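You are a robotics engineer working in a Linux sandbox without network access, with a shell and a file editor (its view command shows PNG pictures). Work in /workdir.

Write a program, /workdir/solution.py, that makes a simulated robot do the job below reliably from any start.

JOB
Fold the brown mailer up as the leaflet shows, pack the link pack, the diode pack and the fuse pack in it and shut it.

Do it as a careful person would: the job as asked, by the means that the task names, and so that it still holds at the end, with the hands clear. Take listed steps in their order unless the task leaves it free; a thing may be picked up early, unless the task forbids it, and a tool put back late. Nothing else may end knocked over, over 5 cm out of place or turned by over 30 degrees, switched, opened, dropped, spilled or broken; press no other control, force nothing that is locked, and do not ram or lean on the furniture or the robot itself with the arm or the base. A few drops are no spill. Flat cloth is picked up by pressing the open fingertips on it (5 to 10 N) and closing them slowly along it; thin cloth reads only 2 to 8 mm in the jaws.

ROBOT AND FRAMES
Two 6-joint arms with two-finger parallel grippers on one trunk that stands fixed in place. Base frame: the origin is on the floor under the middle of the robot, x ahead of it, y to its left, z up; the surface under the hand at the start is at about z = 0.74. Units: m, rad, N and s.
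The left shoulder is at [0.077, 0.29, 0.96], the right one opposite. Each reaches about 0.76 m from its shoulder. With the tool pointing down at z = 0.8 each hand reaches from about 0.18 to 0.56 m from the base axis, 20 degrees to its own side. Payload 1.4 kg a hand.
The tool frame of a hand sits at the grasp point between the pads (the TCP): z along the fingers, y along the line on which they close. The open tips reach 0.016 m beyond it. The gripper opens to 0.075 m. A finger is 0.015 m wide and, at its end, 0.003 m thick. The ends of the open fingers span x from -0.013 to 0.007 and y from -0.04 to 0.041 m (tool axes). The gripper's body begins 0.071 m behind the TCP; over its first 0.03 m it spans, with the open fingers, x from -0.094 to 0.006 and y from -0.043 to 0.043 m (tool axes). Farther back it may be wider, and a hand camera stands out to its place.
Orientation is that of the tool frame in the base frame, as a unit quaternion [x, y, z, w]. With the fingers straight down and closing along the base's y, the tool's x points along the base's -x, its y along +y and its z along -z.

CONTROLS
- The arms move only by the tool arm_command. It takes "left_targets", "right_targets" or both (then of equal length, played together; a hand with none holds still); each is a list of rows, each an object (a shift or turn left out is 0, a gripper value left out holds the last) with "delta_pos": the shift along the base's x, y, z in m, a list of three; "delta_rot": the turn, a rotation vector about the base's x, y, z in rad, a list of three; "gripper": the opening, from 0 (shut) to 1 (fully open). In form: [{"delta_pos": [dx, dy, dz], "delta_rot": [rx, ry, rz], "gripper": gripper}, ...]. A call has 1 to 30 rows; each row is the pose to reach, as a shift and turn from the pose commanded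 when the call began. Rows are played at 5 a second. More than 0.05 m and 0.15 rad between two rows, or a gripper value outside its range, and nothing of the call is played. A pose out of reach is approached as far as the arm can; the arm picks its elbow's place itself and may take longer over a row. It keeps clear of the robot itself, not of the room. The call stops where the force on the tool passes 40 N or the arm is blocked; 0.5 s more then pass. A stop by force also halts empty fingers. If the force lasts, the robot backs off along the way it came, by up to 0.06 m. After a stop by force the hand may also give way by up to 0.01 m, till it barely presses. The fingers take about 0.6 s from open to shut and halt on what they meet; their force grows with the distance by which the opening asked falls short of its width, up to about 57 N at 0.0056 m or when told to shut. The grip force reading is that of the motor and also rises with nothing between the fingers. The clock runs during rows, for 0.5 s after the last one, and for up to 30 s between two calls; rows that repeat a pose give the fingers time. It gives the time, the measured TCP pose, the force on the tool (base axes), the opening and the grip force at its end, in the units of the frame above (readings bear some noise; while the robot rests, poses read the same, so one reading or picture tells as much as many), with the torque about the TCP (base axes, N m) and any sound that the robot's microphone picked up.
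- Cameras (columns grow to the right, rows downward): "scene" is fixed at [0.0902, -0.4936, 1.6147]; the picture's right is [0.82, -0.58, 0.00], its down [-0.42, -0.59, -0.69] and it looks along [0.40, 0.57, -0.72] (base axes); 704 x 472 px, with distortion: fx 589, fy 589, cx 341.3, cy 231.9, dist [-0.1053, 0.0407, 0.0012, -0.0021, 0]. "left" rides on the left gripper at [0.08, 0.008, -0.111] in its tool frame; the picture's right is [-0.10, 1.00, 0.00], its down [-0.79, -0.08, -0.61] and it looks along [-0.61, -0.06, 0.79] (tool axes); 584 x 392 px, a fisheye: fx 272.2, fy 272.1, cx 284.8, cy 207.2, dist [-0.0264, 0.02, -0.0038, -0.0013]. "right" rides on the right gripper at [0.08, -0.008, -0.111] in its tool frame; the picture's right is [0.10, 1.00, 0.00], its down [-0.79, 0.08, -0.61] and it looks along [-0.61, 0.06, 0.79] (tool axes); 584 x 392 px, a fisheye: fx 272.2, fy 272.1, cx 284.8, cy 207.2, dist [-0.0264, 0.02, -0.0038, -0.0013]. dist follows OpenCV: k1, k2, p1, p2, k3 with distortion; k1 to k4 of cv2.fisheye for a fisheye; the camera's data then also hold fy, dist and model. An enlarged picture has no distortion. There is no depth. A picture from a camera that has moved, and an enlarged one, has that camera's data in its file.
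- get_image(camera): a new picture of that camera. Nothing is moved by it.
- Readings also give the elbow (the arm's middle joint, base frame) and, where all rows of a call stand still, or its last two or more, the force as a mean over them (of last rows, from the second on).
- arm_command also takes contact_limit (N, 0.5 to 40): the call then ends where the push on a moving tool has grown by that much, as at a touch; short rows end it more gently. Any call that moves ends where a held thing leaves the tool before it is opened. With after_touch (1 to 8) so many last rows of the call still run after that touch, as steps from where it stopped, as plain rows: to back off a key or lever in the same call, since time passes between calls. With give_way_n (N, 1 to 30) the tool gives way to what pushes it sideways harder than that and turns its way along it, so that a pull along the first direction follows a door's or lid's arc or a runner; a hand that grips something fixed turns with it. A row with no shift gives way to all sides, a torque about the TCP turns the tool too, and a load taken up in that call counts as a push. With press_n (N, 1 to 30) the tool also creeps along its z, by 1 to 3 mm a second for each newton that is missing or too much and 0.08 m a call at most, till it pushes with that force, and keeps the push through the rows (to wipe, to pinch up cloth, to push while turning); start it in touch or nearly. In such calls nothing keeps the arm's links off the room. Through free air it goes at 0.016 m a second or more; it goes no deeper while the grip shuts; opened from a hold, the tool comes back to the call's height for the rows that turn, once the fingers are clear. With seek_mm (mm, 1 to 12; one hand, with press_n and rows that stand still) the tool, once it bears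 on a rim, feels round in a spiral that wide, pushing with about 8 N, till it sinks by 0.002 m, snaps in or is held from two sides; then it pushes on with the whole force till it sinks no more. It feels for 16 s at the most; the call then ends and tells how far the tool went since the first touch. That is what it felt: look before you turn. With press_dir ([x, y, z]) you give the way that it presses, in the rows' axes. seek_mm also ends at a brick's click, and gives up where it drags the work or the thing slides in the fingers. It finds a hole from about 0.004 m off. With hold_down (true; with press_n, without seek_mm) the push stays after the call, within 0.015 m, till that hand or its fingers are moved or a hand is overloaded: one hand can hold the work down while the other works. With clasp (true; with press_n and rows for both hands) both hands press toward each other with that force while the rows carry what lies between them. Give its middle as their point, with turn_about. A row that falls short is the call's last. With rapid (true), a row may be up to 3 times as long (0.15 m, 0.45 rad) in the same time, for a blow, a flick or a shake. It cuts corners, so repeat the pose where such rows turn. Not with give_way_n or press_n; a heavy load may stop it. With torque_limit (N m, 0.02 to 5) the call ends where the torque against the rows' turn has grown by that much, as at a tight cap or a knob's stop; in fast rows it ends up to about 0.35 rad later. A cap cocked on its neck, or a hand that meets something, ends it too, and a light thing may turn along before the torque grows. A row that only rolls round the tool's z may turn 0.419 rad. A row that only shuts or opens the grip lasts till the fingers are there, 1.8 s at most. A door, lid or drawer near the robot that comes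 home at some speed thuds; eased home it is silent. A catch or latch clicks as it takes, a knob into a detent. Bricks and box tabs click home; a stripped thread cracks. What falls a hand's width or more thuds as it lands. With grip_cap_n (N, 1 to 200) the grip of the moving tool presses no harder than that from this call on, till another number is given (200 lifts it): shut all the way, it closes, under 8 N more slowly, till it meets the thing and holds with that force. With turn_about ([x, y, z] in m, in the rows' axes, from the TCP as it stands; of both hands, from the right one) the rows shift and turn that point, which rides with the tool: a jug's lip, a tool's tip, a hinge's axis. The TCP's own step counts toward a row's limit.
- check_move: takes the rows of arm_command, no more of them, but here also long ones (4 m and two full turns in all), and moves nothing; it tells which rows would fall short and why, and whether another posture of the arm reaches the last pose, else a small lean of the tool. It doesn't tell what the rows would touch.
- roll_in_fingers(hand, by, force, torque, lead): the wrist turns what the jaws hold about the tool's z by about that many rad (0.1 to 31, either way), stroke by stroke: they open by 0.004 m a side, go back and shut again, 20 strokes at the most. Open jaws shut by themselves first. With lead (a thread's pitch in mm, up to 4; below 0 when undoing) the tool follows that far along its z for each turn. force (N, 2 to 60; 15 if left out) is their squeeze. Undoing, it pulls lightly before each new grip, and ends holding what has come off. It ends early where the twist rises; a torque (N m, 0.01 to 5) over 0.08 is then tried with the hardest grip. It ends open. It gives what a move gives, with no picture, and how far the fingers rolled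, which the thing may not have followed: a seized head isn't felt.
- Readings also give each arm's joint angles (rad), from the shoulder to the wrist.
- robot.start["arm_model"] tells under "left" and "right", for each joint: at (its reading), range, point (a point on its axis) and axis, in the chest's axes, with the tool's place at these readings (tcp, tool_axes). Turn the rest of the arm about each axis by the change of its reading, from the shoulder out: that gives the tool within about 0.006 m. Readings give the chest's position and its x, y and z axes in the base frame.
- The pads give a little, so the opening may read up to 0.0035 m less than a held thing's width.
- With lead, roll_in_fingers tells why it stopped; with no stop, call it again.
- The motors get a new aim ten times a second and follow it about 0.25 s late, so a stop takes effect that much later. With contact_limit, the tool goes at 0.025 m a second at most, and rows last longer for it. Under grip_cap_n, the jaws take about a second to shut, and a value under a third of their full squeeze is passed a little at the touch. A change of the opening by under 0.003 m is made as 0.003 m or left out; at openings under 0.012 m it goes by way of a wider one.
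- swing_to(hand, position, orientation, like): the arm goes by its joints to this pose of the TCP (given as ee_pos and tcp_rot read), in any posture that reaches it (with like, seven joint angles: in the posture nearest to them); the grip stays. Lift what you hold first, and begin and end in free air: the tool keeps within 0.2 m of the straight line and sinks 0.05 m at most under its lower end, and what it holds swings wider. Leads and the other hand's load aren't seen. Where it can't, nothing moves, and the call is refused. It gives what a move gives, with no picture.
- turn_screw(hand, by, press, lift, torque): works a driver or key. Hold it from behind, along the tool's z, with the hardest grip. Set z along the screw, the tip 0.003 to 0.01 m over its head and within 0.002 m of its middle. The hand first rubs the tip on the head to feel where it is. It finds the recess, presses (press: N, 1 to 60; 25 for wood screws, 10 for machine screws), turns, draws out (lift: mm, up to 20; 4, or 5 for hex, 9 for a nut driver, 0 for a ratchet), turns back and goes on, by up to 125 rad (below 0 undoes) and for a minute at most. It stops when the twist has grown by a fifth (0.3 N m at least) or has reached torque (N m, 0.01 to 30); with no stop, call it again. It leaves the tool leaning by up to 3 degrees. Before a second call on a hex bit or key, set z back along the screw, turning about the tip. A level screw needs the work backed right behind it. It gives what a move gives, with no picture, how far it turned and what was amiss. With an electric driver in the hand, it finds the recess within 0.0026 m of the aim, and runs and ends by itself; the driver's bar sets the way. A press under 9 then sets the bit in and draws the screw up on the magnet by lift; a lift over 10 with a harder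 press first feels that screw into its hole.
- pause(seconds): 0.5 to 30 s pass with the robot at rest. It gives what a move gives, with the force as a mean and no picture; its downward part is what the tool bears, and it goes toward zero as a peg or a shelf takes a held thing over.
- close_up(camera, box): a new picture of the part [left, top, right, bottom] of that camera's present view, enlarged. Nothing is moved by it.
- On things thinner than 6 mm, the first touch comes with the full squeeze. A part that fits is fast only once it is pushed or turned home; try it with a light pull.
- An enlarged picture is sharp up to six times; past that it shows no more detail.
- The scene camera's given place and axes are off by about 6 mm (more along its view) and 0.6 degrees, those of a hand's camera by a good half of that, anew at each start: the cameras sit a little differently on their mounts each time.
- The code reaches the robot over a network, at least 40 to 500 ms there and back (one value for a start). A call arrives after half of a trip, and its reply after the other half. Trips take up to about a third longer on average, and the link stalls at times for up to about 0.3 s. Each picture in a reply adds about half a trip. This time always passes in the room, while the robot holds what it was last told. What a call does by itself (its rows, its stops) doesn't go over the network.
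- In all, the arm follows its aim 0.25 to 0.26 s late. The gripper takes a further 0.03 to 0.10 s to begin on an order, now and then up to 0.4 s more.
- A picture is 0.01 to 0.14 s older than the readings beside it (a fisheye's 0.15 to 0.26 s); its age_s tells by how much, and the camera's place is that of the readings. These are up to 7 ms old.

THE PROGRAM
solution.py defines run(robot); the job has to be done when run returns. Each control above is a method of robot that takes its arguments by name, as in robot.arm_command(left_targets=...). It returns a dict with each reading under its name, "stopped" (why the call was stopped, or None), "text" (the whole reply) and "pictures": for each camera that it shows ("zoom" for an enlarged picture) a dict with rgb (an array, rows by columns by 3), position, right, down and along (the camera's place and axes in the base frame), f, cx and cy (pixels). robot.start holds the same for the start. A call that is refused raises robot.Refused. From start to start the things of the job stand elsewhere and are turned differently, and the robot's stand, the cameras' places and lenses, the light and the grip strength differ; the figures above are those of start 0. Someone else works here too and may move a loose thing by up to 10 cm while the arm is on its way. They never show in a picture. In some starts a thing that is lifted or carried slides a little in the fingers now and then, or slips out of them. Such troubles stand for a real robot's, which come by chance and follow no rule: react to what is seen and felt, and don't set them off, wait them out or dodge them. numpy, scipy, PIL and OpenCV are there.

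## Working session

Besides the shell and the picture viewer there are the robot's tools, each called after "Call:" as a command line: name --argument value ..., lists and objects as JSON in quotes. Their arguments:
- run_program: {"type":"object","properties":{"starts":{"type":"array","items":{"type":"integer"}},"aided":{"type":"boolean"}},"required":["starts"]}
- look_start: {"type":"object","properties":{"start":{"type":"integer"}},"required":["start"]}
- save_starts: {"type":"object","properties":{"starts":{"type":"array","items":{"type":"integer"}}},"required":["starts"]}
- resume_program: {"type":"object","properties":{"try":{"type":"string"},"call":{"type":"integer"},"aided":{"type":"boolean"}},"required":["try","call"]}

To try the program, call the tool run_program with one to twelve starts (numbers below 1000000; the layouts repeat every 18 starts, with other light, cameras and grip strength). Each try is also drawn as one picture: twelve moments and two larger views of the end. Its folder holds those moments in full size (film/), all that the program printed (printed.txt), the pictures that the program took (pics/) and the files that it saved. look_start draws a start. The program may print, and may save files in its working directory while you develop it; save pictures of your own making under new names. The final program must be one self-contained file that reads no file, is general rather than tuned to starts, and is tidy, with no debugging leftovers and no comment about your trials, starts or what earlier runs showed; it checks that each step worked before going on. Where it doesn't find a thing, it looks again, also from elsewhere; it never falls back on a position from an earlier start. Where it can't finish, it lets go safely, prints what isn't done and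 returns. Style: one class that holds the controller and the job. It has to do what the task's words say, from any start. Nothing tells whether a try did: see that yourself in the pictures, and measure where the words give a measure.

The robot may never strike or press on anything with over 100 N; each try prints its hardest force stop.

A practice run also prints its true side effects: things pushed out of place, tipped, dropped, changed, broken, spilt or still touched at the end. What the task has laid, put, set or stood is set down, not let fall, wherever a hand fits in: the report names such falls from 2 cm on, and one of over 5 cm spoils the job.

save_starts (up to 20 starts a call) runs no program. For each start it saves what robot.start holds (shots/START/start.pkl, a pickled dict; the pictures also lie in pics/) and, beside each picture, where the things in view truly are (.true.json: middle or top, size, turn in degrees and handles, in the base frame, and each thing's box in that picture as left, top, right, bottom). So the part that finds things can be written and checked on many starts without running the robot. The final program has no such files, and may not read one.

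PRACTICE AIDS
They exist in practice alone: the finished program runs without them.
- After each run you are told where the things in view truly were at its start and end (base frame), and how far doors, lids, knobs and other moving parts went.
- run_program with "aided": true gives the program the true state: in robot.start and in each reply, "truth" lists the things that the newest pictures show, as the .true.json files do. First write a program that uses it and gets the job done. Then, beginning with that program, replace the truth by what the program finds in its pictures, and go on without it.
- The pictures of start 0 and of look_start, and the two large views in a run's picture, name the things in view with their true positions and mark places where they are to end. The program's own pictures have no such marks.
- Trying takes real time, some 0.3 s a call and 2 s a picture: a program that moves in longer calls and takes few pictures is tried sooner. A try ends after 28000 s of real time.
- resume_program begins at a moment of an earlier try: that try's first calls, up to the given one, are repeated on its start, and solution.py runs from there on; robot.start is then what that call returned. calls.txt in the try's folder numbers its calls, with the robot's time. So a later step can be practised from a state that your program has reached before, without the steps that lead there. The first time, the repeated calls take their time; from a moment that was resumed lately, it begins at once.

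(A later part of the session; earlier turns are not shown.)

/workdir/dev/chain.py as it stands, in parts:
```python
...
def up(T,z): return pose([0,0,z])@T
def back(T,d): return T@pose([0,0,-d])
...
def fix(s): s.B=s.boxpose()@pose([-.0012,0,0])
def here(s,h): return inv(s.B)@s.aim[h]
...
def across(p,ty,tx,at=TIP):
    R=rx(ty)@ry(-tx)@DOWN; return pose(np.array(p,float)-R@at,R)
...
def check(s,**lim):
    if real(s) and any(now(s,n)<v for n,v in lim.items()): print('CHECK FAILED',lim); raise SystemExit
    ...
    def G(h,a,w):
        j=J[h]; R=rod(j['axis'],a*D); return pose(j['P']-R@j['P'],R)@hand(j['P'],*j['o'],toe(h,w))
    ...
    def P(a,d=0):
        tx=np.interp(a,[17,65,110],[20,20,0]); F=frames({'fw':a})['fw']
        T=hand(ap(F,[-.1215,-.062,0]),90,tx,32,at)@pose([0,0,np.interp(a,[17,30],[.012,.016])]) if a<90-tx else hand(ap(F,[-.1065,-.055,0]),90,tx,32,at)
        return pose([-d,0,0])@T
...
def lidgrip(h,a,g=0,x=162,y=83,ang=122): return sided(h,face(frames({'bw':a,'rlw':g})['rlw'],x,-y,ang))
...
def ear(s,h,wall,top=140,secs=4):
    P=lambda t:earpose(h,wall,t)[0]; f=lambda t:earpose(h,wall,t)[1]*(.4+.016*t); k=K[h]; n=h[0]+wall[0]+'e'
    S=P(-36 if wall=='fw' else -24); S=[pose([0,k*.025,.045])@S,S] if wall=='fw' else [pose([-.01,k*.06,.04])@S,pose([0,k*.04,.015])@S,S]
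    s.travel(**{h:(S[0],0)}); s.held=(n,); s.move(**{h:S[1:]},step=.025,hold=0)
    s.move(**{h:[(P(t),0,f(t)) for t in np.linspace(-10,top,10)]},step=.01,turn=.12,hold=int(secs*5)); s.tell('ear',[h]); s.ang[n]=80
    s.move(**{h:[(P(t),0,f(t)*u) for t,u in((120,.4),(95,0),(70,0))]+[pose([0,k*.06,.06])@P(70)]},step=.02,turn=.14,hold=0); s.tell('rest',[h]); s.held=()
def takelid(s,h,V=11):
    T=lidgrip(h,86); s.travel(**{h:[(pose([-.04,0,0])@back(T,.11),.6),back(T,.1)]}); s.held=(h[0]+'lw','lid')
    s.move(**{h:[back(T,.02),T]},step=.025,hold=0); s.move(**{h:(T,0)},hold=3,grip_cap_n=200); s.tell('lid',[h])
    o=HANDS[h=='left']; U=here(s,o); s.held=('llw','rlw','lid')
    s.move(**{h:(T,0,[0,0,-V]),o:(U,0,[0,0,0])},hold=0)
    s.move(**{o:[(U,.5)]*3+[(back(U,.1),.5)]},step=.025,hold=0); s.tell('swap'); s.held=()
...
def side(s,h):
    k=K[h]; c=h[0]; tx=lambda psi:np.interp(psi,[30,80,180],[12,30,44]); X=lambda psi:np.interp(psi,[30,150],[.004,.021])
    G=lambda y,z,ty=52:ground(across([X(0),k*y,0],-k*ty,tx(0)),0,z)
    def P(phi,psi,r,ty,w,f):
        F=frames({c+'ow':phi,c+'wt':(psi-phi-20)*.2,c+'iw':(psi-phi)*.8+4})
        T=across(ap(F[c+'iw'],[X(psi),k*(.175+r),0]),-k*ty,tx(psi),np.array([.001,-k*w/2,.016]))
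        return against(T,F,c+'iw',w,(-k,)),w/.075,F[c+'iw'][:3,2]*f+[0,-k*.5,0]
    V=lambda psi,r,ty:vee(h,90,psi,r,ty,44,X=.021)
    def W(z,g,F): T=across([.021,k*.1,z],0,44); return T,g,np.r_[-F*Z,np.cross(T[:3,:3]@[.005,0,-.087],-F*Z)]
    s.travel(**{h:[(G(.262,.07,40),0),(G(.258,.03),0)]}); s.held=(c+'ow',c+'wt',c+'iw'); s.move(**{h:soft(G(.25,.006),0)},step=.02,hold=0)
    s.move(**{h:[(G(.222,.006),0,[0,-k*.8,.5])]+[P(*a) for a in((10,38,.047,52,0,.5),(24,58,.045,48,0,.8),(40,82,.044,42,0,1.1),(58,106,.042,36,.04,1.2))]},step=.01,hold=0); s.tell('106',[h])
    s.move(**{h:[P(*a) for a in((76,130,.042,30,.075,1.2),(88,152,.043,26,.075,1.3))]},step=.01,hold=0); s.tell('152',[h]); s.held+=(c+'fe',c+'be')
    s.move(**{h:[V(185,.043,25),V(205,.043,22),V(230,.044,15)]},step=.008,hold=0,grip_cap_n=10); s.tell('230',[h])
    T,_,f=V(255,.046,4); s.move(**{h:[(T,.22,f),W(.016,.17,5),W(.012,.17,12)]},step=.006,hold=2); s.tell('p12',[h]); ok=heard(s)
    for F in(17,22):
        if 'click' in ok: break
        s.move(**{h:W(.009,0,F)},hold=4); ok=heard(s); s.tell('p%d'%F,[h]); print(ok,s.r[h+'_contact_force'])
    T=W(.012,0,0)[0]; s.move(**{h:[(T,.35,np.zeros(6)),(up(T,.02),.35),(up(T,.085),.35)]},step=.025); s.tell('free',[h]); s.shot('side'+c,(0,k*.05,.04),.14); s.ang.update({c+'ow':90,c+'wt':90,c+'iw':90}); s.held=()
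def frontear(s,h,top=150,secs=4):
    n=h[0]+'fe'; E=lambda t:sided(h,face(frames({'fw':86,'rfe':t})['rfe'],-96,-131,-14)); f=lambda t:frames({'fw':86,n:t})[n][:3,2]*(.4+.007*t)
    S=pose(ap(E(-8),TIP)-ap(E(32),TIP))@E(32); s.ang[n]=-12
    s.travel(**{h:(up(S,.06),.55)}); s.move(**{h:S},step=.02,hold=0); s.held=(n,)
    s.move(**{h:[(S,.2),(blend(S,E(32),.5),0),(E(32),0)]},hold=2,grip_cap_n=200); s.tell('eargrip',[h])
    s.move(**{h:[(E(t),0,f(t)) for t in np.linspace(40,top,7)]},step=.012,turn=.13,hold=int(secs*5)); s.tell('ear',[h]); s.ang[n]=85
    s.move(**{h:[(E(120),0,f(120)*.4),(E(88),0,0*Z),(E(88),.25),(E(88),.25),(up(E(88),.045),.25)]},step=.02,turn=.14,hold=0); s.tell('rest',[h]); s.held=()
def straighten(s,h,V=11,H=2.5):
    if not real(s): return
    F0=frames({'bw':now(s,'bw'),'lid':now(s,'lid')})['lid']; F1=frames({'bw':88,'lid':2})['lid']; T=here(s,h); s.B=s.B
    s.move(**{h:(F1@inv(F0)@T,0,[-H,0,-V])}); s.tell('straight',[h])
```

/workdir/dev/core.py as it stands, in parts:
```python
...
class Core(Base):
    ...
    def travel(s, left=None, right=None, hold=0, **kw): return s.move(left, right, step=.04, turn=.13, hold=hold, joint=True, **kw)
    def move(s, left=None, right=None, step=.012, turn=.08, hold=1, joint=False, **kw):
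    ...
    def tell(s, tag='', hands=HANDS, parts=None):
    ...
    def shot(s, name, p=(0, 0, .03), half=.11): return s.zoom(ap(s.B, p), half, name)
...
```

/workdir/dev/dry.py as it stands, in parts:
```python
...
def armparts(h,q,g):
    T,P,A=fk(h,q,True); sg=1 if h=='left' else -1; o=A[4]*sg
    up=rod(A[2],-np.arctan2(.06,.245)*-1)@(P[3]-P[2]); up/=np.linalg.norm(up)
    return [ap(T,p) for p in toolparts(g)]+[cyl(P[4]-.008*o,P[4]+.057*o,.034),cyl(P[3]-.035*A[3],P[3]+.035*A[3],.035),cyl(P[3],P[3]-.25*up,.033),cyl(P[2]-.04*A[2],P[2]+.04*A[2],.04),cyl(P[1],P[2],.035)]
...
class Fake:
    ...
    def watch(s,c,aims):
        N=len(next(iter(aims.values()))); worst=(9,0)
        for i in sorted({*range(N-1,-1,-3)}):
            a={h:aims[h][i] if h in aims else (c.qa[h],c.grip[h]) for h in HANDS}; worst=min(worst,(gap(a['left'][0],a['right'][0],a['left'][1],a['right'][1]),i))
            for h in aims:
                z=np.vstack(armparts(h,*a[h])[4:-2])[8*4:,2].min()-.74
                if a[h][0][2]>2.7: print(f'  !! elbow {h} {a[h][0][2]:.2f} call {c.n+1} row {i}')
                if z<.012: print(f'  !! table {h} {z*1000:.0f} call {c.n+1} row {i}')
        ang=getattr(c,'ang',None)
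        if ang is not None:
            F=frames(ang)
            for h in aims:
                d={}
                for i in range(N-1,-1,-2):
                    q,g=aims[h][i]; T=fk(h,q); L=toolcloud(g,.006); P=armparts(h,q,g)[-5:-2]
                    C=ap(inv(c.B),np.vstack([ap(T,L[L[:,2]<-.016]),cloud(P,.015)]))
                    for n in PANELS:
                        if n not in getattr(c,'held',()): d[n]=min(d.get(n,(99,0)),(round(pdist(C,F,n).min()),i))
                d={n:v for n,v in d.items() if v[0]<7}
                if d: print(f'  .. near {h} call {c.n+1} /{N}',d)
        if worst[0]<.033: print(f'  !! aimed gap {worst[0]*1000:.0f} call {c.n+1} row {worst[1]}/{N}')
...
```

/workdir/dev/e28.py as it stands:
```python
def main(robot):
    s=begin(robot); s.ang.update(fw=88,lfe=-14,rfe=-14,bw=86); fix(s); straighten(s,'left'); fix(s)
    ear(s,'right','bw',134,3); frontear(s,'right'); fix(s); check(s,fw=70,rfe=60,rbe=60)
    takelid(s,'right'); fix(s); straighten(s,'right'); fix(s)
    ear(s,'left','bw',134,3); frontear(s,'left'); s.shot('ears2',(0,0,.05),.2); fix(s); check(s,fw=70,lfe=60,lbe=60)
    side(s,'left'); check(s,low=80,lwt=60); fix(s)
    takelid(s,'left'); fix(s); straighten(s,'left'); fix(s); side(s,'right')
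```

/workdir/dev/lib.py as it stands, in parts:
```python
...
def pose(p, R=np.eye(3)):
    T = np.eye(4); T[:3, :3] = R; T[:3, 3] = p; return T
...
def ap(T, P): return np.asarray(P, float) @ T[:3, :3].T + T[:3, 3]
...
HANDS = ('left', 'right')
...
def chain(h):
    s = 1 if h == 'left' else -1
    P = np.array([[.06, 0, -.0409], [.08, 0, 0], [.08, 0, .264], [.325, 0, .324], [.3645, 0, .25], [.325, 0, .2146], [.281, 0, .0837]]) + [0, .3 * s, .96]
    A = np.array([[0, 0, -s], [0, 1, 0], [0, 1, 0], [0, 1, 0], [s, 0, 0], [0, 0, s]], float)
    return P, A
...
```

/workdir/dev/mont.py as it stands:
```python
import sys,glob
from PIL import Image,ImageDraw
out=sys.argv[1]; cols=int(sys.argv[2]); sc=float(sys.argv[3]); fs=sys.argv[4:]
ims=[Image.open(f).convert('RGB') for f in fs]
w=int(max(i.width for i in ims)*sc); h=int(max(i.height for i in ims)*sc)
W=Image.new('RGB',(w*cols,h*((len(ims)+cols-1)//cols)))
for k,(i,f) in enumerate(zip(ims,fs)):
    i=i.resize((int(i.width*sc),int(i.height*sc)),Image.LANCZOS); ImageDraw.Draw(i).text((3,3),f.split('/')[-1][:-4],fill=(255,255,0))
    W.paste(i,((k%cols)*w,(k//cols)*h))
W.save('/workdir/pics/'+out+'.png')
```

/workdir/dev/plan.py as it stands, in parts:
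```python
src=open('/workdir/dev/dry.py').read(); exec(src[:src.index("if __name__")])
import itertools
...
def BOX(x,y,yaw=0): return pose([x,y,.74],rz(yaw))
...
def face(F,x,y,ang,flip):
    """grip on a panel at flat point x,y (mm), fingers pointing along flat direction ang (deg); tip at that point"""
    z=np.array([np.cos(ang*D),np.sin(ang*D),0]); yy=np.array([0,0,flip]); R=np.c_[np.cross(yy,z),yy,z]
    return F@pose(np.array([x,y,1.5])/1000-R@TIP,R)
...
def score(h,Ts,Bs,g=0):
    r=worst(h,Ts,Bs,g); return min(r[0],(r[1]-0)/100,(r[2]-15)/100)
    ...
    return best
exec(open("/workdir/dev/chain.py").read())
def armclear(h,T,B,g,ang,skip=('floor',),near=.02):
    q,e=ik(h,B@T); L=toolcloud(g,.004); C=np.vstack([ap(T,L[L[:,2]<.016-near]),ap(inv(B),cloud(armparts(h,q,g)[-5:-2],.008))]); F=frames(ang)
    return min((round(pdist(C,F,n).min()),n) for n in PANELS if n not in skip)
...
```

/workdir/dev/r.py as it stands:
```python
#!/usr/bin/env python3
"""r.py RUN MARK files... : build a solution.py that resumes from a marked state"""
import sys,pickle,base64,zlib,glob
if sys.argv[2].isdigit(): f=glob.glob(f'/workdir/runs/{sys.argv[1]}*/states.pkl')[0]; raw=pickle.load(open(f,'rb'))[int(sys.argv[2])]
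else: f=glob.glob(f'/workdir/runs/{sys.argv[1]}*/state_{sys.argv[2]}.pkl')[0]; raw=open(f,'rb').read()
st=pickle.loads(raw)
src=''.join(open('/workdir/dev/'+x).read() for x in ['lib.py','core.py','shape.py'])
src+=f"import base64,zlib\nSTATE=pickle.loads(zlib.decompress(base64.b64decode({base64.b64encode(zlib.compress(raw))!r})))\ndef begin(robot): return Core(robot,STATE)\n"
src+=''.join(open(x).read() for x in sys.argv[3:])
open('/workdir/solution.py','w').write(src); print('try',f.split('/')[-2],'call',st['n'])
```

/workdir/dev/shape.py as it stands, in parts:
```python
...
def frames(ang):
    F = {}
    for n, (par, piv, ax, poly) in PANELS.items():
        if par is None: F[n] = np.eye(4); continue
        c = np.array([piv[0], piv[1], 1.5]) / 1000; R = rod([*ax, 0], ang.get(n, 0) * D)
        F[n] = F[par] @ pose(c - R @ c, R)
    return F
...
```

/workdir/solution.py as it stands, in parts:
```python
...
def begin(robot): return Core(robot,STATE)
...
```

View /workdir/pics/top.png

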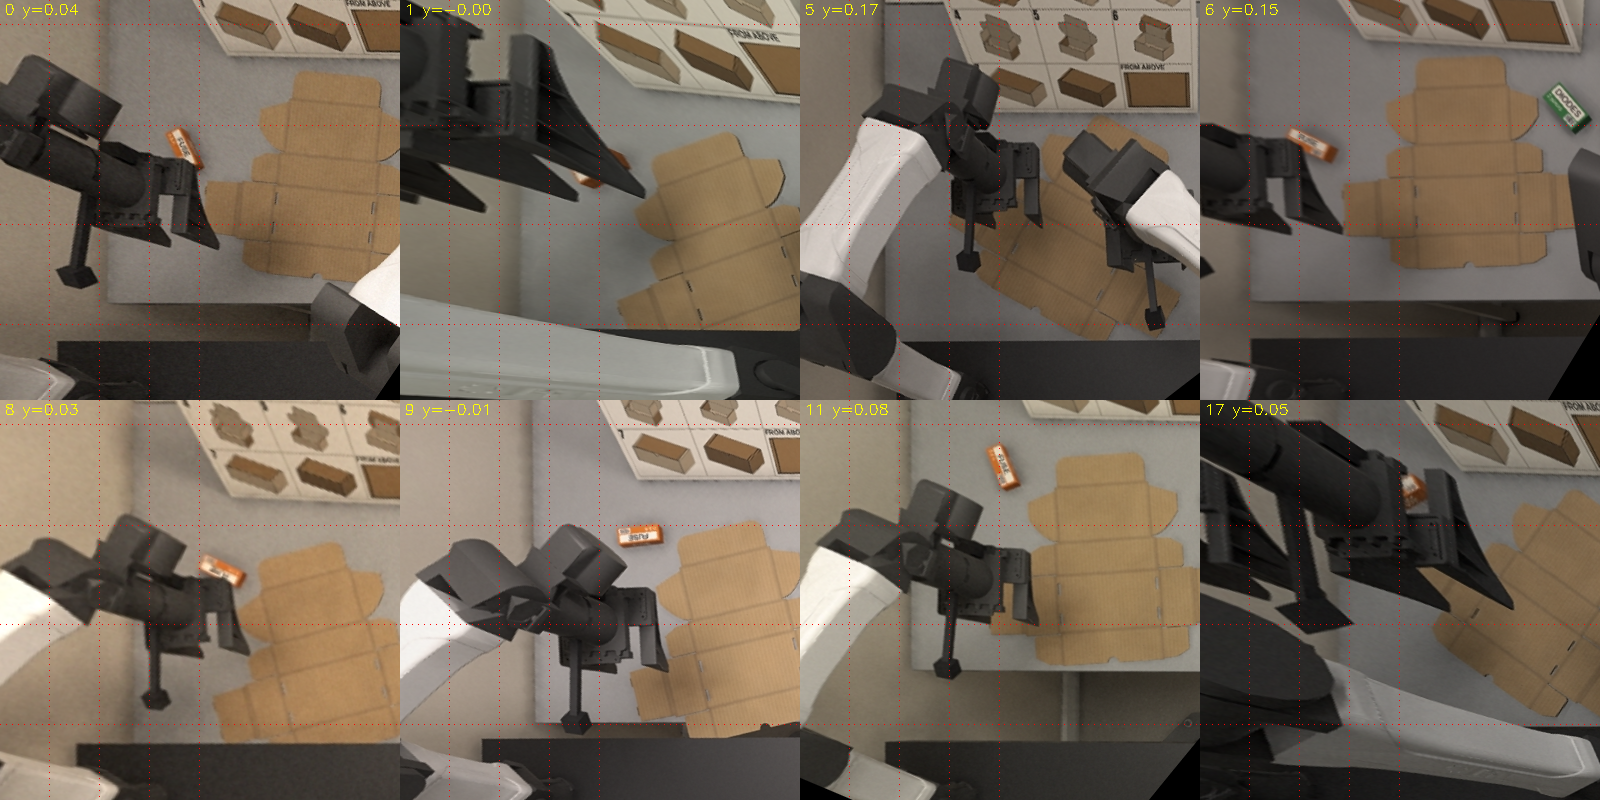

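```bash
cd /workdir && python3 - <<'E'
s=open('dev/dry.py').read()
s=s.replace("        ang=getattr(c,'ang',None)\n","""        if 'left' in aims:
            y=max((np.vstack(armparts('left',*a))[:,1].max()-c.B[1,3],i) for i,a in enumerate(aims['left']))
            if y[0]>.385: print(f'  !! wall {y[0]*1000:.0f} call {c.n+1} row {y[1]}/{N}')
        ang=getattr(c,'ang',None)
""")
open('dev/dry.py','w').write(s)
s=open('dev/chain.py').read()
a=s.index("    G=lambda y,z,ty=52"); b=s.index("    def P(phi,psi,r,ty,w,f)")
s=s[:a]+'''    def G(phi,psi,ty,d,out=0):
        F=frames({c+'ow':phi,c+'wt':(psi-phi-20)*.2,c+'iw':(psi-phi)*.8+4}); E=ap(F[c+'iw'],[X(psi),k*.2375,0])
        return pose([0,k*out,0])@across(E,-k*ty,tx(psi),np.array([-.004,-k*(.003+.154*d),.016-d]))
'''+s[b:]
a=s.index("    s.travel(**{h:[(G(.262"); b=s.index("    s.move(**{h:[P(*a) for a in((76,130")
s=s[:a]+'''    S=G(0,21,22,.016,.011); s.travel(**{h:(up(pose([0,-k*.005,0])@S,.05),0)}); s.held=(c+'ow',c+'wt',c+'iw'); s.move(**{h:[up(S,.015),S]},step=.015,hold=0)
    s.move(**{h:[(G(*a),0,[0,-k*1.4,.7]) for a in((0,22,23,.016),(8,38,25,.018),(22,58,28,.02))]+[P(*a) for a in((40,82,.044,32,0,1.1),(58,106,.042,34,.02,1.2))]},step=.01,hold=0); s.tell('106',[h])
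'''+s[b:]
s=s.replace("for a in((76,130,.042,30,.075,1.2)","for a in((76,130,.042,30,.06,1.2)")
s=s.replace("S=[pose([0,k*.025,.045])@S,S] if wall=='fw' else [pose([-.01,k*.06,.04])@S,pose([0,k*.04,.015])@S,S]","S=[pose([-.01,k*.045,.05])@S,pose([0,k*.03,.02])@S,S]")
s=s.replace("[pose([0,k*.06,.06])@P(70)]","[pose([0,k*.05,.06])@P(70)]")
a=s.index("def takelid"); b=s.index("def vee")
s=s[:a]+'''def takelid(s,h,V=18):
    k=K[h]; off=lambda T,k,y,z:pose([0,k*y,z])@T
    T=lidgrip(h,86); s.travel(**{h:[(pose([-.04,0,0])@off(T,k,.06,.09),.6),off(T,k,.055,.08)]}); s.held=(h[0]+'lw','lid')
    s.move(**{h:[back(T,.02),T]},step=.025,hold=0); s.move(**{h:(T,0)},hold=3,grip_cap_n=200); s.tell('lid',[h])
    o=HANDS[h=='left']; U=here(s,o); s.held=('llw','rlw','lid')
    s.move(**{h:(T,0,[-2,0,-V]),o:(U,0,[0,0,0])},hold=0)
    s.move(**{o:[(U,.5)]*3+[(off(U,-k,.055,.08),.5)]},step=.025,hold=0); s.tell('swap'); s.held=()
'''+s[b:]
s=s.replace("def straighten(s,h,V=11,H=2.5):","def straighten(s,h,V=18,H=2.5):")
open('dev/chain.py','w').write(s)
E
python3 dev/r.py 040 53 dev/chain.py dev/e28.py && python3 dev/dry.py 0; dev/b.sh dev/core.py dev/shape.py dev/cal_0.py dev/chain.py dev/e26.py; cat dev/e26.py; python3 dev/dry.py 0
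```

```text
try 040_start0 call 53
 [0, 0, 0]
 [0, 0, 0]
 [0, 0, 0]
 [0, 0, 0]
dry ok, t= 140
def main(robot):
    s=begin(robot); s.ang={}; s.held=()
    drag(s,.375,.045); s.travel(right=hand([0,-.2,.08],0,10,10)); s.held=('liw','riw','low','row','lwt','rwt')
    for h,k in K.items():
        pinch(s,{h:([-.008,k*.171,.003],[0,k,0],.0665,0,10,0)},48); fix(s)
        if k>0: s.travel(left=hand([0,.2,.12],-40,10,-20))
    check(s,riw=12,liw=12); s.ang.update(liw=20,riw=20); s.held=('fw','floor')
    pinch(s,{'right':([-.052,-.06,.003],[-1,0,0],.069,90,0,20)},44); fix(s); check(s,fw=12)
    frontwall(s); check(s,fw=75); fix(s); backwall(s); check(s,bw=70)
    ear(s,'left','bw'); ear(s,'left','fw'); s.shot('ears',(0,0,.05),.2); fix(s)
    takelid(s,'left'); fix(s)
    ear(s,'right','bw'); ear(s,'right','fw'); s.shot('ears2',(0,0,.05),.2); fix(s); check(s,fw=70,rfe=60,rbe=60)
    side(s,'right')
  .. near left call 12 /13 {'floor': (3, 0)}
  .. near right call 20 /13 {'floor': (3, 0)}
  .. near left call 45 /11 {'fw': (6, 6)}
grip at 178.83183341746627 109.84639210151929
  .. near left call 47 /14 {'fw': (6, 1)}
 [0, 0, 0]
 [0, 0, 0]
dry ok, t= 232
```

```bash
cd /workdir && cat > dev/e28.py <<'E'
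def main(robot):
    s=begin(robot); s.ang.update(fw=88,lfe=-14,rfe=-14,bw=86); fix(s); straighten(s,'left'); fix(s)
    ear(s,'right','bw',135,3); frontear(s,'right'); fix(s); check(s,fw=70,rfe=60,rbe=60)
    side(s,'right'); check(s,row=80,rwt=60); fix(s)
    takelid(s,'right'); fix(s); straighten(s,'right'); fix(s)
    ear(s,'left','bw',135,3); frontear(s,'left'); s.shot('ears2',(0,0,.05),.2); fix(s); check(s,fw=70,lfe=60,lbe=60)
    side(s,'left'); check(s,low=80,lwt=60); fix(s)
E
python3 dev/r.py 040 53 dev/chain.py dev/e28.py && python3 dev/dry.py 0
```

```text
try 040_start0 call 53
 [0, 0, 0]
 [0, 0, 0]
 [0, 0, 0]
 [0, 0, 0]
dry ok, t= 125
```

Call:
resume_program --try "040_start0" --call 53 --aided true

```text
start 0: the program ran to its end; ended at 276 s after 51 calls; force stops 0; side effects: mailer lid is still touched; mailer right dust is still touched; picture: runs/046_start0/film.png
truly, at the start (base frame, m): brown mailer middle [0.42, 0.045, 0.741], turned -96.0 degrees; link pack middle [0.505, -0.244, 0.748], turned 4.0 degrees; brown mailer inside top [0.424, 0.045, 0.743], turned -96.0 degrees; diode pack middle [0.607, -0.185, 0.748], turned 57.0 degrees; fuse pack middle [0.552, 0.317, 0.748], turned -154.0 degrees; brown mailer left front ear middle [0.346, 0.178, 0.741], turned to -0.0 degrees (shut 90.0, open 0.0); brown mailer front wall middle [0.332, 0.054, 0.741], turned to 0.0 degrees (shut 90.0, open 0.0); brown mailer left outer wall middle [0.434, 0.181, 0.741], turned to -0.0 degrees (shut 90.0, open 0.0); brown mailer left wall top middle [0.438, 0.216, 0.741], turned to 0.0 degrees (shut 90.0, open 0.0); brown mailer left inner wall middle [0.441, 0.251, 0.741], turned to 0.0 degrees (shut 90.0, open 0.0);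 brown mailer right front ear middle [0.321, -0.07, 0.741], turned to -0.0 degrees (shut 90.0, open 0.0); two-stud strip middle [0.36, -0.405, 0.745], turned -5.0 degrees; brown mailer left back ear middle [0.52, 0.161, 0.741], turned to 0.0 degrees (shut 90.0, open 0.0); brown mailer back wall middle [0.509, 0.036, 0.741], turned to -0.0 degrees (shut 90.0, open 0.0); brown mailer right outer wall middle [0.407, -0.09, 0.741], turned to -0.0 degrees (shut 90.0, open 0.0); three-stud strip middle [0.4, -0.35, 0.745], turned 1.0 degrees
truly, at the end (base frame, m): brown mailer middle [0.387, 0.045, 0.742], turned -91.0 degrees; link pack middle [0.505, -0.244, 0.748], turned 4.0 degrees; brown mailer inside top [0.391, 0.045, 0.743], turned -91.0 degrees; diode pack middle [0.607, -0.18, 0.748], turned 57.0 degrees; fuse pack middle [0.552, 0.317, 0.748], turned -154.0 degrees; brown mailer right lid wing middle [0.443, -0.071, 0.862], turned to 3.3 degrees (shut 90.0, open 0.0); brown mailer left inner wall middle [0.388, 0.159, 0.808], turned to 71.7 degrees (shut 90.0, open 0.0); brown mailer left lid wing middle [0.447, 0.161, 0.862], turned to -0.7 degrees (shut 90.0, open 0.0); brown mailer right wall top middle [0.387, -0.055, 0.807], turned to 80.1 degrees (shut 90.0, open 0.0); brown mailer left wall top middle [0.389, 0.19, 0.796], turned to 41.2 degrees (shut 90.0, open 0.0); brown mailer left back ear middle [0.42, 0.147, 0.773], turned to 85.8 degrees (shut 90.0, open 0.0); brown mailer left front ear middle [0.356, 0.147, 0.774], turned to 85.7 degrees (shut 90.0, open 0.0); brown mailer left outer wall middle [0.389, 0.169, 0.767], turned to 50.5 degrees (shut 90.0, open 0.0); brown mailer right inner wall middle [0.387, -0.051, 0.776], turned to 99.2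 degrees (shut 90.0, open 0.0); brown mailer lid middle [0.446, 0.045, 0.862], turned to 0.4 degrees (shut 90.0, open 0.0); brown mailer right outer wall middle [0.386, -0.058, 0.774], turned to 89.6 degrees (shut 90.0, open 0.0)
truly, parts that move: brown mailer left front ear turns from 90 (shut) to 0 (open) degrees: -0 at the start, -13.8 to 147.5 on the way, 85.7 at the end; brown mailer front wall turns from 90 (shut) to 0 (open) degrees: 0 at the start, 0 to 87.5 on the way, 86.2 at the end; brown mailer left outer wall turns from 90 (shut) to 0 (open) degrees: -0 at the start, -0 to 90.1 on the way, 50.5 at the end; brown mailer left wall top turns from 90 (shut) to 0 (open) degrees: 0 at the start, 0 to 72.8 on the way, 41.2 at the end; brown mailer left inner wall turns from 90 (shut) to 0 (open) degrees: 0 at the start, 0 to 128.1 on the way, 71.7 at the end; brown mailer right front ear turns from 90 (shut) to 0 (open) degrees: -0 at the start, -13.4 to 150.3 on the way, 89.5 at the end; brown mailer left back ear turns from 90 (shut) to 0 (open) degrees: 0 at the start, 0 to 134.5 on the way, 85.8 at the end; brown mailer back wall turns from 90 (shut) to 0 (open) degrees: -0 at the start, -0 to 91 on the way, 90.5 at the end
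4.5 3.9 -3.1] F=[-1.3 0.5 0.9] w=37.4,0.1 r tip=[58.4 -85.5 96.3] e=[-5.4 -2.5 -10.5] F=[-1.3 -0.2 -15.8] w=2.2,57.4 box=[2 -2],2,t0 rfe=90 bw=88 row=90 llw=-1 lid=-2 rwt=81 riw=98 rbe=90 rlw=5
#81 straight r tip=[49. -85.4 97.4] e=[-9.4 -2.3 -9.3] F=[-1.7 -1.2 -14.5] w=2.2,56.9 box=[1 1],0,t0 rfe=90 bw=91 row=90 llw=-1 lid=-1 rwt=81 riw=99 rbe=90 rlw=4
#85 ear l tip=[26.2 75.7 13.8] e=[-1.9 0.3 -3.2] F=[3.7 -4.6 -4.2] w=0.0,40.0 box=[0 -1],0,t0 lfe=-13 lwt=1 lbe=134 bw=91 row=90 lid=-1 rwt=80 riw=99 rbe=90 rlw=4
#86 rest l tip=[26.5 174.5 79. ] e=[2.4 4.5 1.8] F=[-1.5 0.5 0.2] w=0.0,40.1 box=[0 0],0,t0 lwt=1 liw=21 lbe=76 row=90 llw=-1 lid=-1 rwt=80 riw=99 rbe=90 rlw=4
#89 eargrip l tip=[-46.6 129.2 35.4] e=[-3.8 3. -6.6] F=[-2.1 0.5 10. ] w=1.9,56.9 box=[-3 1],0,t0 lfe=31 lwt=1 liw=21 lbe=76 row=90 lid=-1 rwt=80 riw=99 rbe=90 rlw=4
#91 ear l tip=[-47. 71.6 36.6] e=[-3.2 -1.5 -5.4] F=[-1.3 0.1 2.2] w=1.9,57.0 box=[-3 1],0,t0 lfe=148 fw=86 lwt=1 lbe=76 row=90 lid=-1 rwt=80 riw=99 rbe=90 rlw=4
#92 rest l tip=[-23.6 102.9 88.2] e=[4.7 1.9 0.1] F=[-1.1 0.9 3.3] w=18.9,0.0 box=[-3 1],0,t0 lfe=86 rfe=90 lbe=76 row=90 llw=-1 lid=-1 rwt=80 riw=99 rbe=90 rlw=4
#96 106 l tip=[9.9 141.8 100.1] e=[-4.8 -1.3 1. ] F=[4.6 -5.2 -6.7] w=19.8,0.0 box=[1 0],0,t0 low=52 lwt=12 liw=48 lbe=85 row=90 llw=-1 lid=3 rwt=80 riw=99 rbe=90 rlw=4
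#97 152 l tip=[13.1 97.1 76. ] e=[-7.9 -5.9 -5.8] F=[8.4 -5.6 -12.7] w=74.9,0.4 box=[1 0],0,t0 lfe=88 low=80 lwt=13 liw=68 lbe=88 llw=-1 lid=2 rwt=80 riw=99 rbe=90 rlw=3
#98 230 l tip=[14.2 84.3 30.3] e=[-6.8 -4.2 -5.7] F=[1.6 -0.8 -3.8] w=44.8,1.4 box=[1 0],0,t0 lfe=89 low=88 lwt=9 liw=128 lbe=89 row=90 lid=2 rwt=80 riw=99 rbe=90 rlw=3
STOPPED stopped in row 8 (left hand): the held thing left the tool; the comman
#100 p12 l tip=[17.5 95.9 14.5] e=[-3.5 -4.1 2.5] F=[1.9 0.2 -6.2] w=16.6,7.6 box=[1 0],0,t0 lfe=90 low=90 lwt=73 liw=100 lbe=90 row=90 lid=1 rwt=80 riw=99 rbe=90 rlw=3
#101 p17 l tip=[15.2 95.8 11. ] e=[-5.8 -4.2 2. ] F=[2. 0.5 -8.1] w=16.6,8.0 box=[1 0],0,t0 lfe=90 low=90 lwt=73 liw=100 lbe=90 row=90 lid=1 rwt=80 riw=99 rbe=90 rlw=3
 [-8.1, 4.1, 32.2]
#102 p22 l tip=[14.2 96.8 9.4] e=[-6.8 -3.2 0.4] F=[1.3 1. -9.4] w=16.6,7.5 box=[1 0],-1,t0 lfe=90 low=90 lwt=73 liw=100 lbe=90 row=90 lid=1 rwt=80 riw=99 rbe=90 rlw=3
 [-7.0, 3.6, 35.3]
#103 free l tip=[21.6 94.7 103.6] e=[0.6 -5.3 6.6] F=[-1.3 0.4 1. ] w=26.6,0.0 box=[0 0],0,t0 lfe=86 low=50 lwt=41 liw=72 lbe=86 llw=-1 rwt=80 riw=99 rbe=90 rlw=3
CHECK FAILED {'low': 80, 'lwt': 60}
```

```bash
cd /workdir && head -20 runs/046_start0/printed.txt; python3 dev/mont.py m 3 0.7 runs/046_start0/film/{07,08,09,10,11}*.png runs/046_start0/sidel.png
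```

```text
#54 straight l tip=[54.1 85.3 100.7] e=[-0.6 1.2 -7. ] F=[-2. 1.2 -15.2] w=2.2,57.3 box=[1 0],0,t0 lfe=-13 low=1 lwt=1 lbe=1 bw=88 lid=2 riw=20 rlw=6
#58 ear r tip=[31.3 -70.8 19.9] e=[3.2 4.6 2.9] F=[0.7 0.5 0. ] w=0.0,43.7 box=[-1 1],-1,t0 fw=87 rfe=-13 lbe=1 bw=88 llw=1 lid=2 rwt=-1 riw=20 rbe=153 rlw=6
#59 rest r tip=[29.1 -171.2 81.5] e=[5. -1.2 4.3] F=[-0.8 -0.4 0. ] w=0.0,43.3 box=[-1 1],-1,t0 rfe=-13 lbe=1 bw=88 llw=1 lid=2 rwt=-1 riw=20 rbe=87 rlw=6
#62 eargrip r tip=[-47.2 -128.4 38.7] e=[-4.4 -2.1 -3.4] F=[-0.2 -0.3 3.2] w=1.9,57.4 box=[-3 0],0,t0 fw=86 rfe=32 lbe=1 bw=87 llw=1 lid=3 rwt=-1 riw=20 rbe=87 rlw=6
#64 ear r tip=[-48.8 -68.4 38.8] e=[-5. 4.8 -3.2] F=[-0.8 -0.4 0.8] w=1.9,57.0 box=[-3 0],0,t0 fw=86 rfe=150 bw=87 llw=1 lid=3 rwt=-1 rbe=87 rlw=6
#65 rest r tip=[-25.3 -97.7 91.1] e=[3.1 3.4 3. ] F=[-0.4 -0.4 0.5] w=18.9,0.0 box=[-3 1],0,t0 fw=86 rfe=87 bw=87 llw=1 lid=3 rwt=-1 rbe=87 rlw=6
#68 106 r tip=[11.6 -140.3 101.7] e=[-3.1 2.8 2.5] F=[1.8 2.4 -2.1] w=19.8,0.0 box=[1 -1],0,t0 rfe=87 bw=87 row=59 lid=3 rwt=10 riw=40 rbe=87 rlw=6
#69 152 r tip=[15.7 -95.3 81.8] e=[-5.3 7.7 0. ] F=[2.7 1.5 -3.4] w=74.9,0.2 box=[1 -1],0,t0 rfe=90 bw=87 row=90 lid=3 rwt=14 riw=51 rbe=90 rlw=6
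#70 230 r tip=[18.2 -89.7 31.9] e=[-2.8 -1.2 -4.1] F=[-0.8 -0.3 1.1] w=33.9,1.2 box=[1 0],0,t0 fw=86 rfe=90 bw=87 row=90 lid=3 rwt=11 riw=136 rbe=90 rlw=6
STOPPED stopped in row 9 (right hand): the held thing left the tool; the comma
#72 p12 r tip=[19.4 -98.9 16.8] e=[-1.6 1.1 4.8] F=[2.1 0.7 -6.8] w=12.2,1.6 box=[1 0],0,t0 fw=86 rfe=90 bw=87 row=90 lid=3 rwt=69 riw=108 rbe=90 rlw=6
#73 p17 r tip=[19.3 -100.7 13.7] e=[-1.7 -0.7 4.7] F=[2.5 0.8 -10. ] w=9.3,7.0 box=[1 0],0,t0 fw=88 rfe=90 bw=88 row=90 lid=2 rwt=80 riw=100 rbe=90 rlw=6
heard: click, click [-7.0, -2.5, 27.7]
#74 free r tip=[19.2 -97. 101. ] e=[-1.8 3. 4. ] F=[-0.4 -0.4 0.2] w=26.2,0.1 box=[1 0],0,t0 rfe=90 bw=88 row=90 lid=2 rwt=81 riw=98 rbe=90 rlw=6
#78 lid r tip=[61.8 -84. 102.4] e=[-2. -1. -4.4] F=[-0.2 -0.2 0.2] w=2.6,57.6 box=[2 -2],2,t0 rfe=90 bw=88 row=90 llw=-3 lid=-1 rwt=81 riw=98 rbe=90 rlw=4
#80 swap l tip=[63.2 142.2 184.6] e=[4.5 3.9 -3.1] F=[-1.3 0.5 0.9] w=37.4,0.1 r tip=[58.4 -85.5 96.3] e=[-5.4 -2.5 -10.5] F=[-1.3 -0.2 -15.8] w=2.2,57.4 box=[2 -2],2,t0 rfe=90 bw=88 row=90 llw=-1 lid=-2 rwt=81 riw=98 rbe=90 rlw=5
#81 straight r tip=[49. -85.4 97.4] e=[-9.4 -2.3 -9.3] F=[-1.7 -1.2 -14.5] w=2.2,56.9 box=[1 1],0,t0 rfe=90 bw=91 row=90 llw=-1 lid=-1 rwt=81 riw=99 rbe=90 rlw=4
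#85 ear l tip=[26.2 75.7 13.8] e=[-1.9 0.3 -3.2] F=[3.7 -4.6 -4.2] w=0.0,40.0 box=[0 -1],0,t0 lfe=-13 lwt=1 lbe=134 bw=91 row=90 lid=-1 rwt=80 riw=99 rbe=90 rlw=4
#86 rest l tip=[26.5 174.5 79. ] e=[2.4 4.5 1.8] F=[-1.5 0.5 0.2] w=0.0,40.1 box=[0 0],0,t0 lwt=1 liw=21 lbe=76 row=90 llw=-1 lid=-1 rwt=80 riw=99 rbe=90 rlw=4
#89 eargrip l tip=[-46.6 129.2 35.4] e=[-3.8 3. -6.6] F=[-2.1 0.5 10. ] w=1.9,56.9 box=[-3 1],0,t0 lfe=31 lwt=1 liw=21 lbe=76 row=90 lid=-1 rwt=80 riw=99 rbe=90 rlw=4
```

View /workdir/pics/m.png

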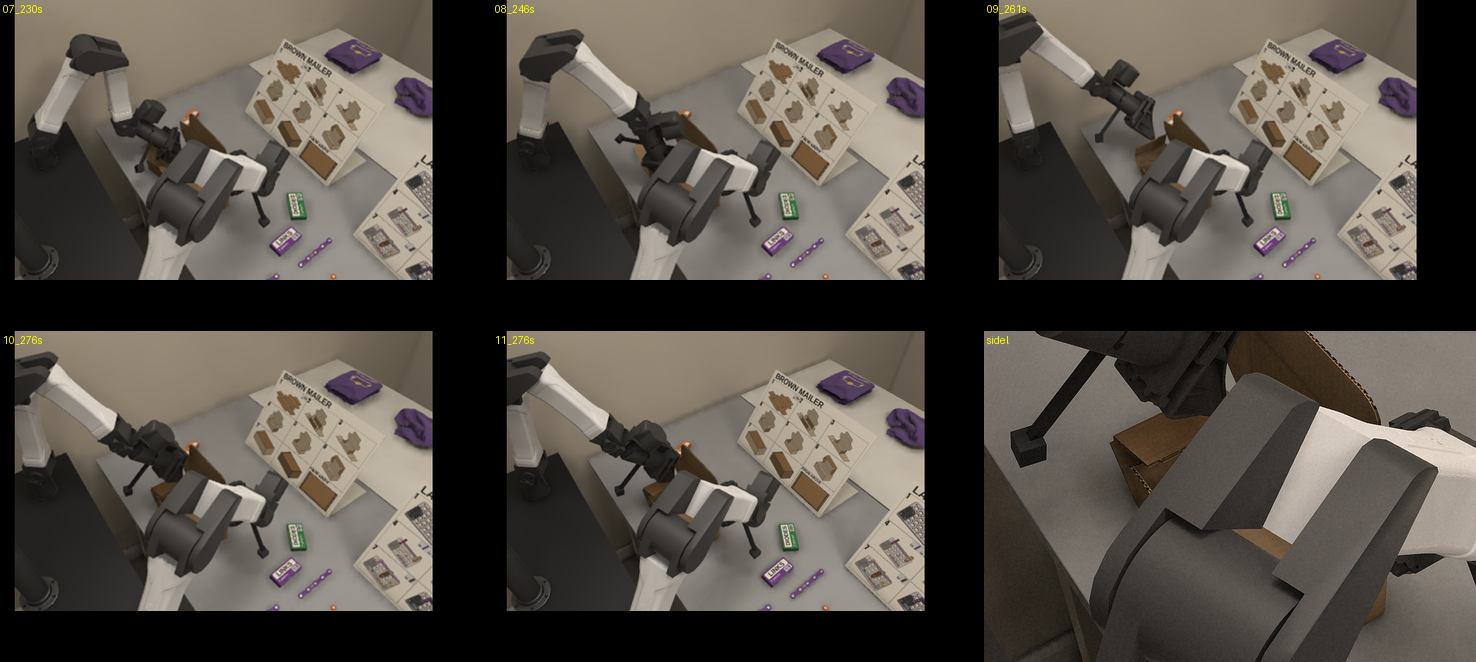

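```bash
cd /workdir
cat > /tmp/o4.py <<'E'
exec(open('/workdir/dev/plan.py').read())
Bs=[(.36,.03),(.36,.08),(.39,.03),(.39,.08)]; B=BOX(.375,.045)
base={'fw':88,'bw':86,'rfe':90,'lfe':90,'rbe':90,'lbe':90,'row':90,'rwt':90,'riw':90,'low':90,'lwt':90,'liw':90}
for flip in(1,-1):
  for a in(100,115,130,145,160,175):
    row=[]
    for g in(0,40,80,110,130,145):
        ang=dict(base,rlw=g); F=frames(ang)
        T=face(F['rlw'],186,-122,a,flip)
        sc=min(score('right',[T],Bs),score('left',[MIR@T@MIR],Bs))
        cl=armclear('right',T,B,.04,ang,skip=('floor','rlw'),near=0)
        row.append(f"{sc:5.2f} {cl[0]:3d}{cl[1]:4s}")
    print(flip,f'{a:4d}',' | '.join(row))
E
time python3 /tmp/o4.py
```

```text
1  100 -0.33  31lid  |  0.07  30lid  | -0.12  30lid  |  0.22  26lid  | -0.45  -1fw   | -0.96  -1fw  
1  115  0.20  29lid  |  0.26  28lid  |  0.09  28lid  |  0.41  24lid  |  0.02  17lid  | -0.64   5tuck
1  130  0.41  27lid  |  0.51  26lid  |  0.36  25lid  |  0.60  16tuck |  0.17   4tuck | -0.44  -1tuck
1  145  0.43  11tuck |  0.76   9tuck |  0.66   2tuck |  0.51  -1tuck |  0.17  -1tuck | -0.29  -1tuck
1  160  0.30   0tuck |  0.51  -1tuck |  0.48  -1tuck |  0.29  -1tuck |  0.11  -1lid  | -0.22  -1lid 
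1  175  0.03  -1tuck |  0.08  -1lid  |  0.07  -1lid  |  0.03  -1lid  | -0.02  -1lid  | -0.07  -1lid 
-1  100 -0.39  31lid  | -1.05  31lid  | -1.00  -1fw   | -0.60  -1fw   | -0.47  -1fw   | -0.83  -1fw  
-1  115  0.03  30lid  | -0.95  29lid  | -0.94  23riw  | -0.28  21fw   |  0.04  18lid  | -0.56  11lid 
-1  130  0.12  28lid  | -0.87  27lid  | -0.90  27lid  | -0.17  23lid  |  0.19  17lid  | -0.40  11lid 
-1  145  0.12  27lid  | -0.82  26lid  | -0.89  25lid  | -0.16  22lid  |  0.22  16lid  | -0.30   5tuck
-1  160  0.08  25lid  | -0.81  24lid  | -0.90  24lid  | -0.20  20lid  |  0.19  11tuck | -0.21  -1tuck
-1  175  0.01  24lid  | -0.81  23lid  | -0.92  23lid  | -0.28  13tuck |  0.11  -1tuck | -0.18  -1tuck
real	0m3.672s
user	0m3.490s
sys	0m0.225s
```

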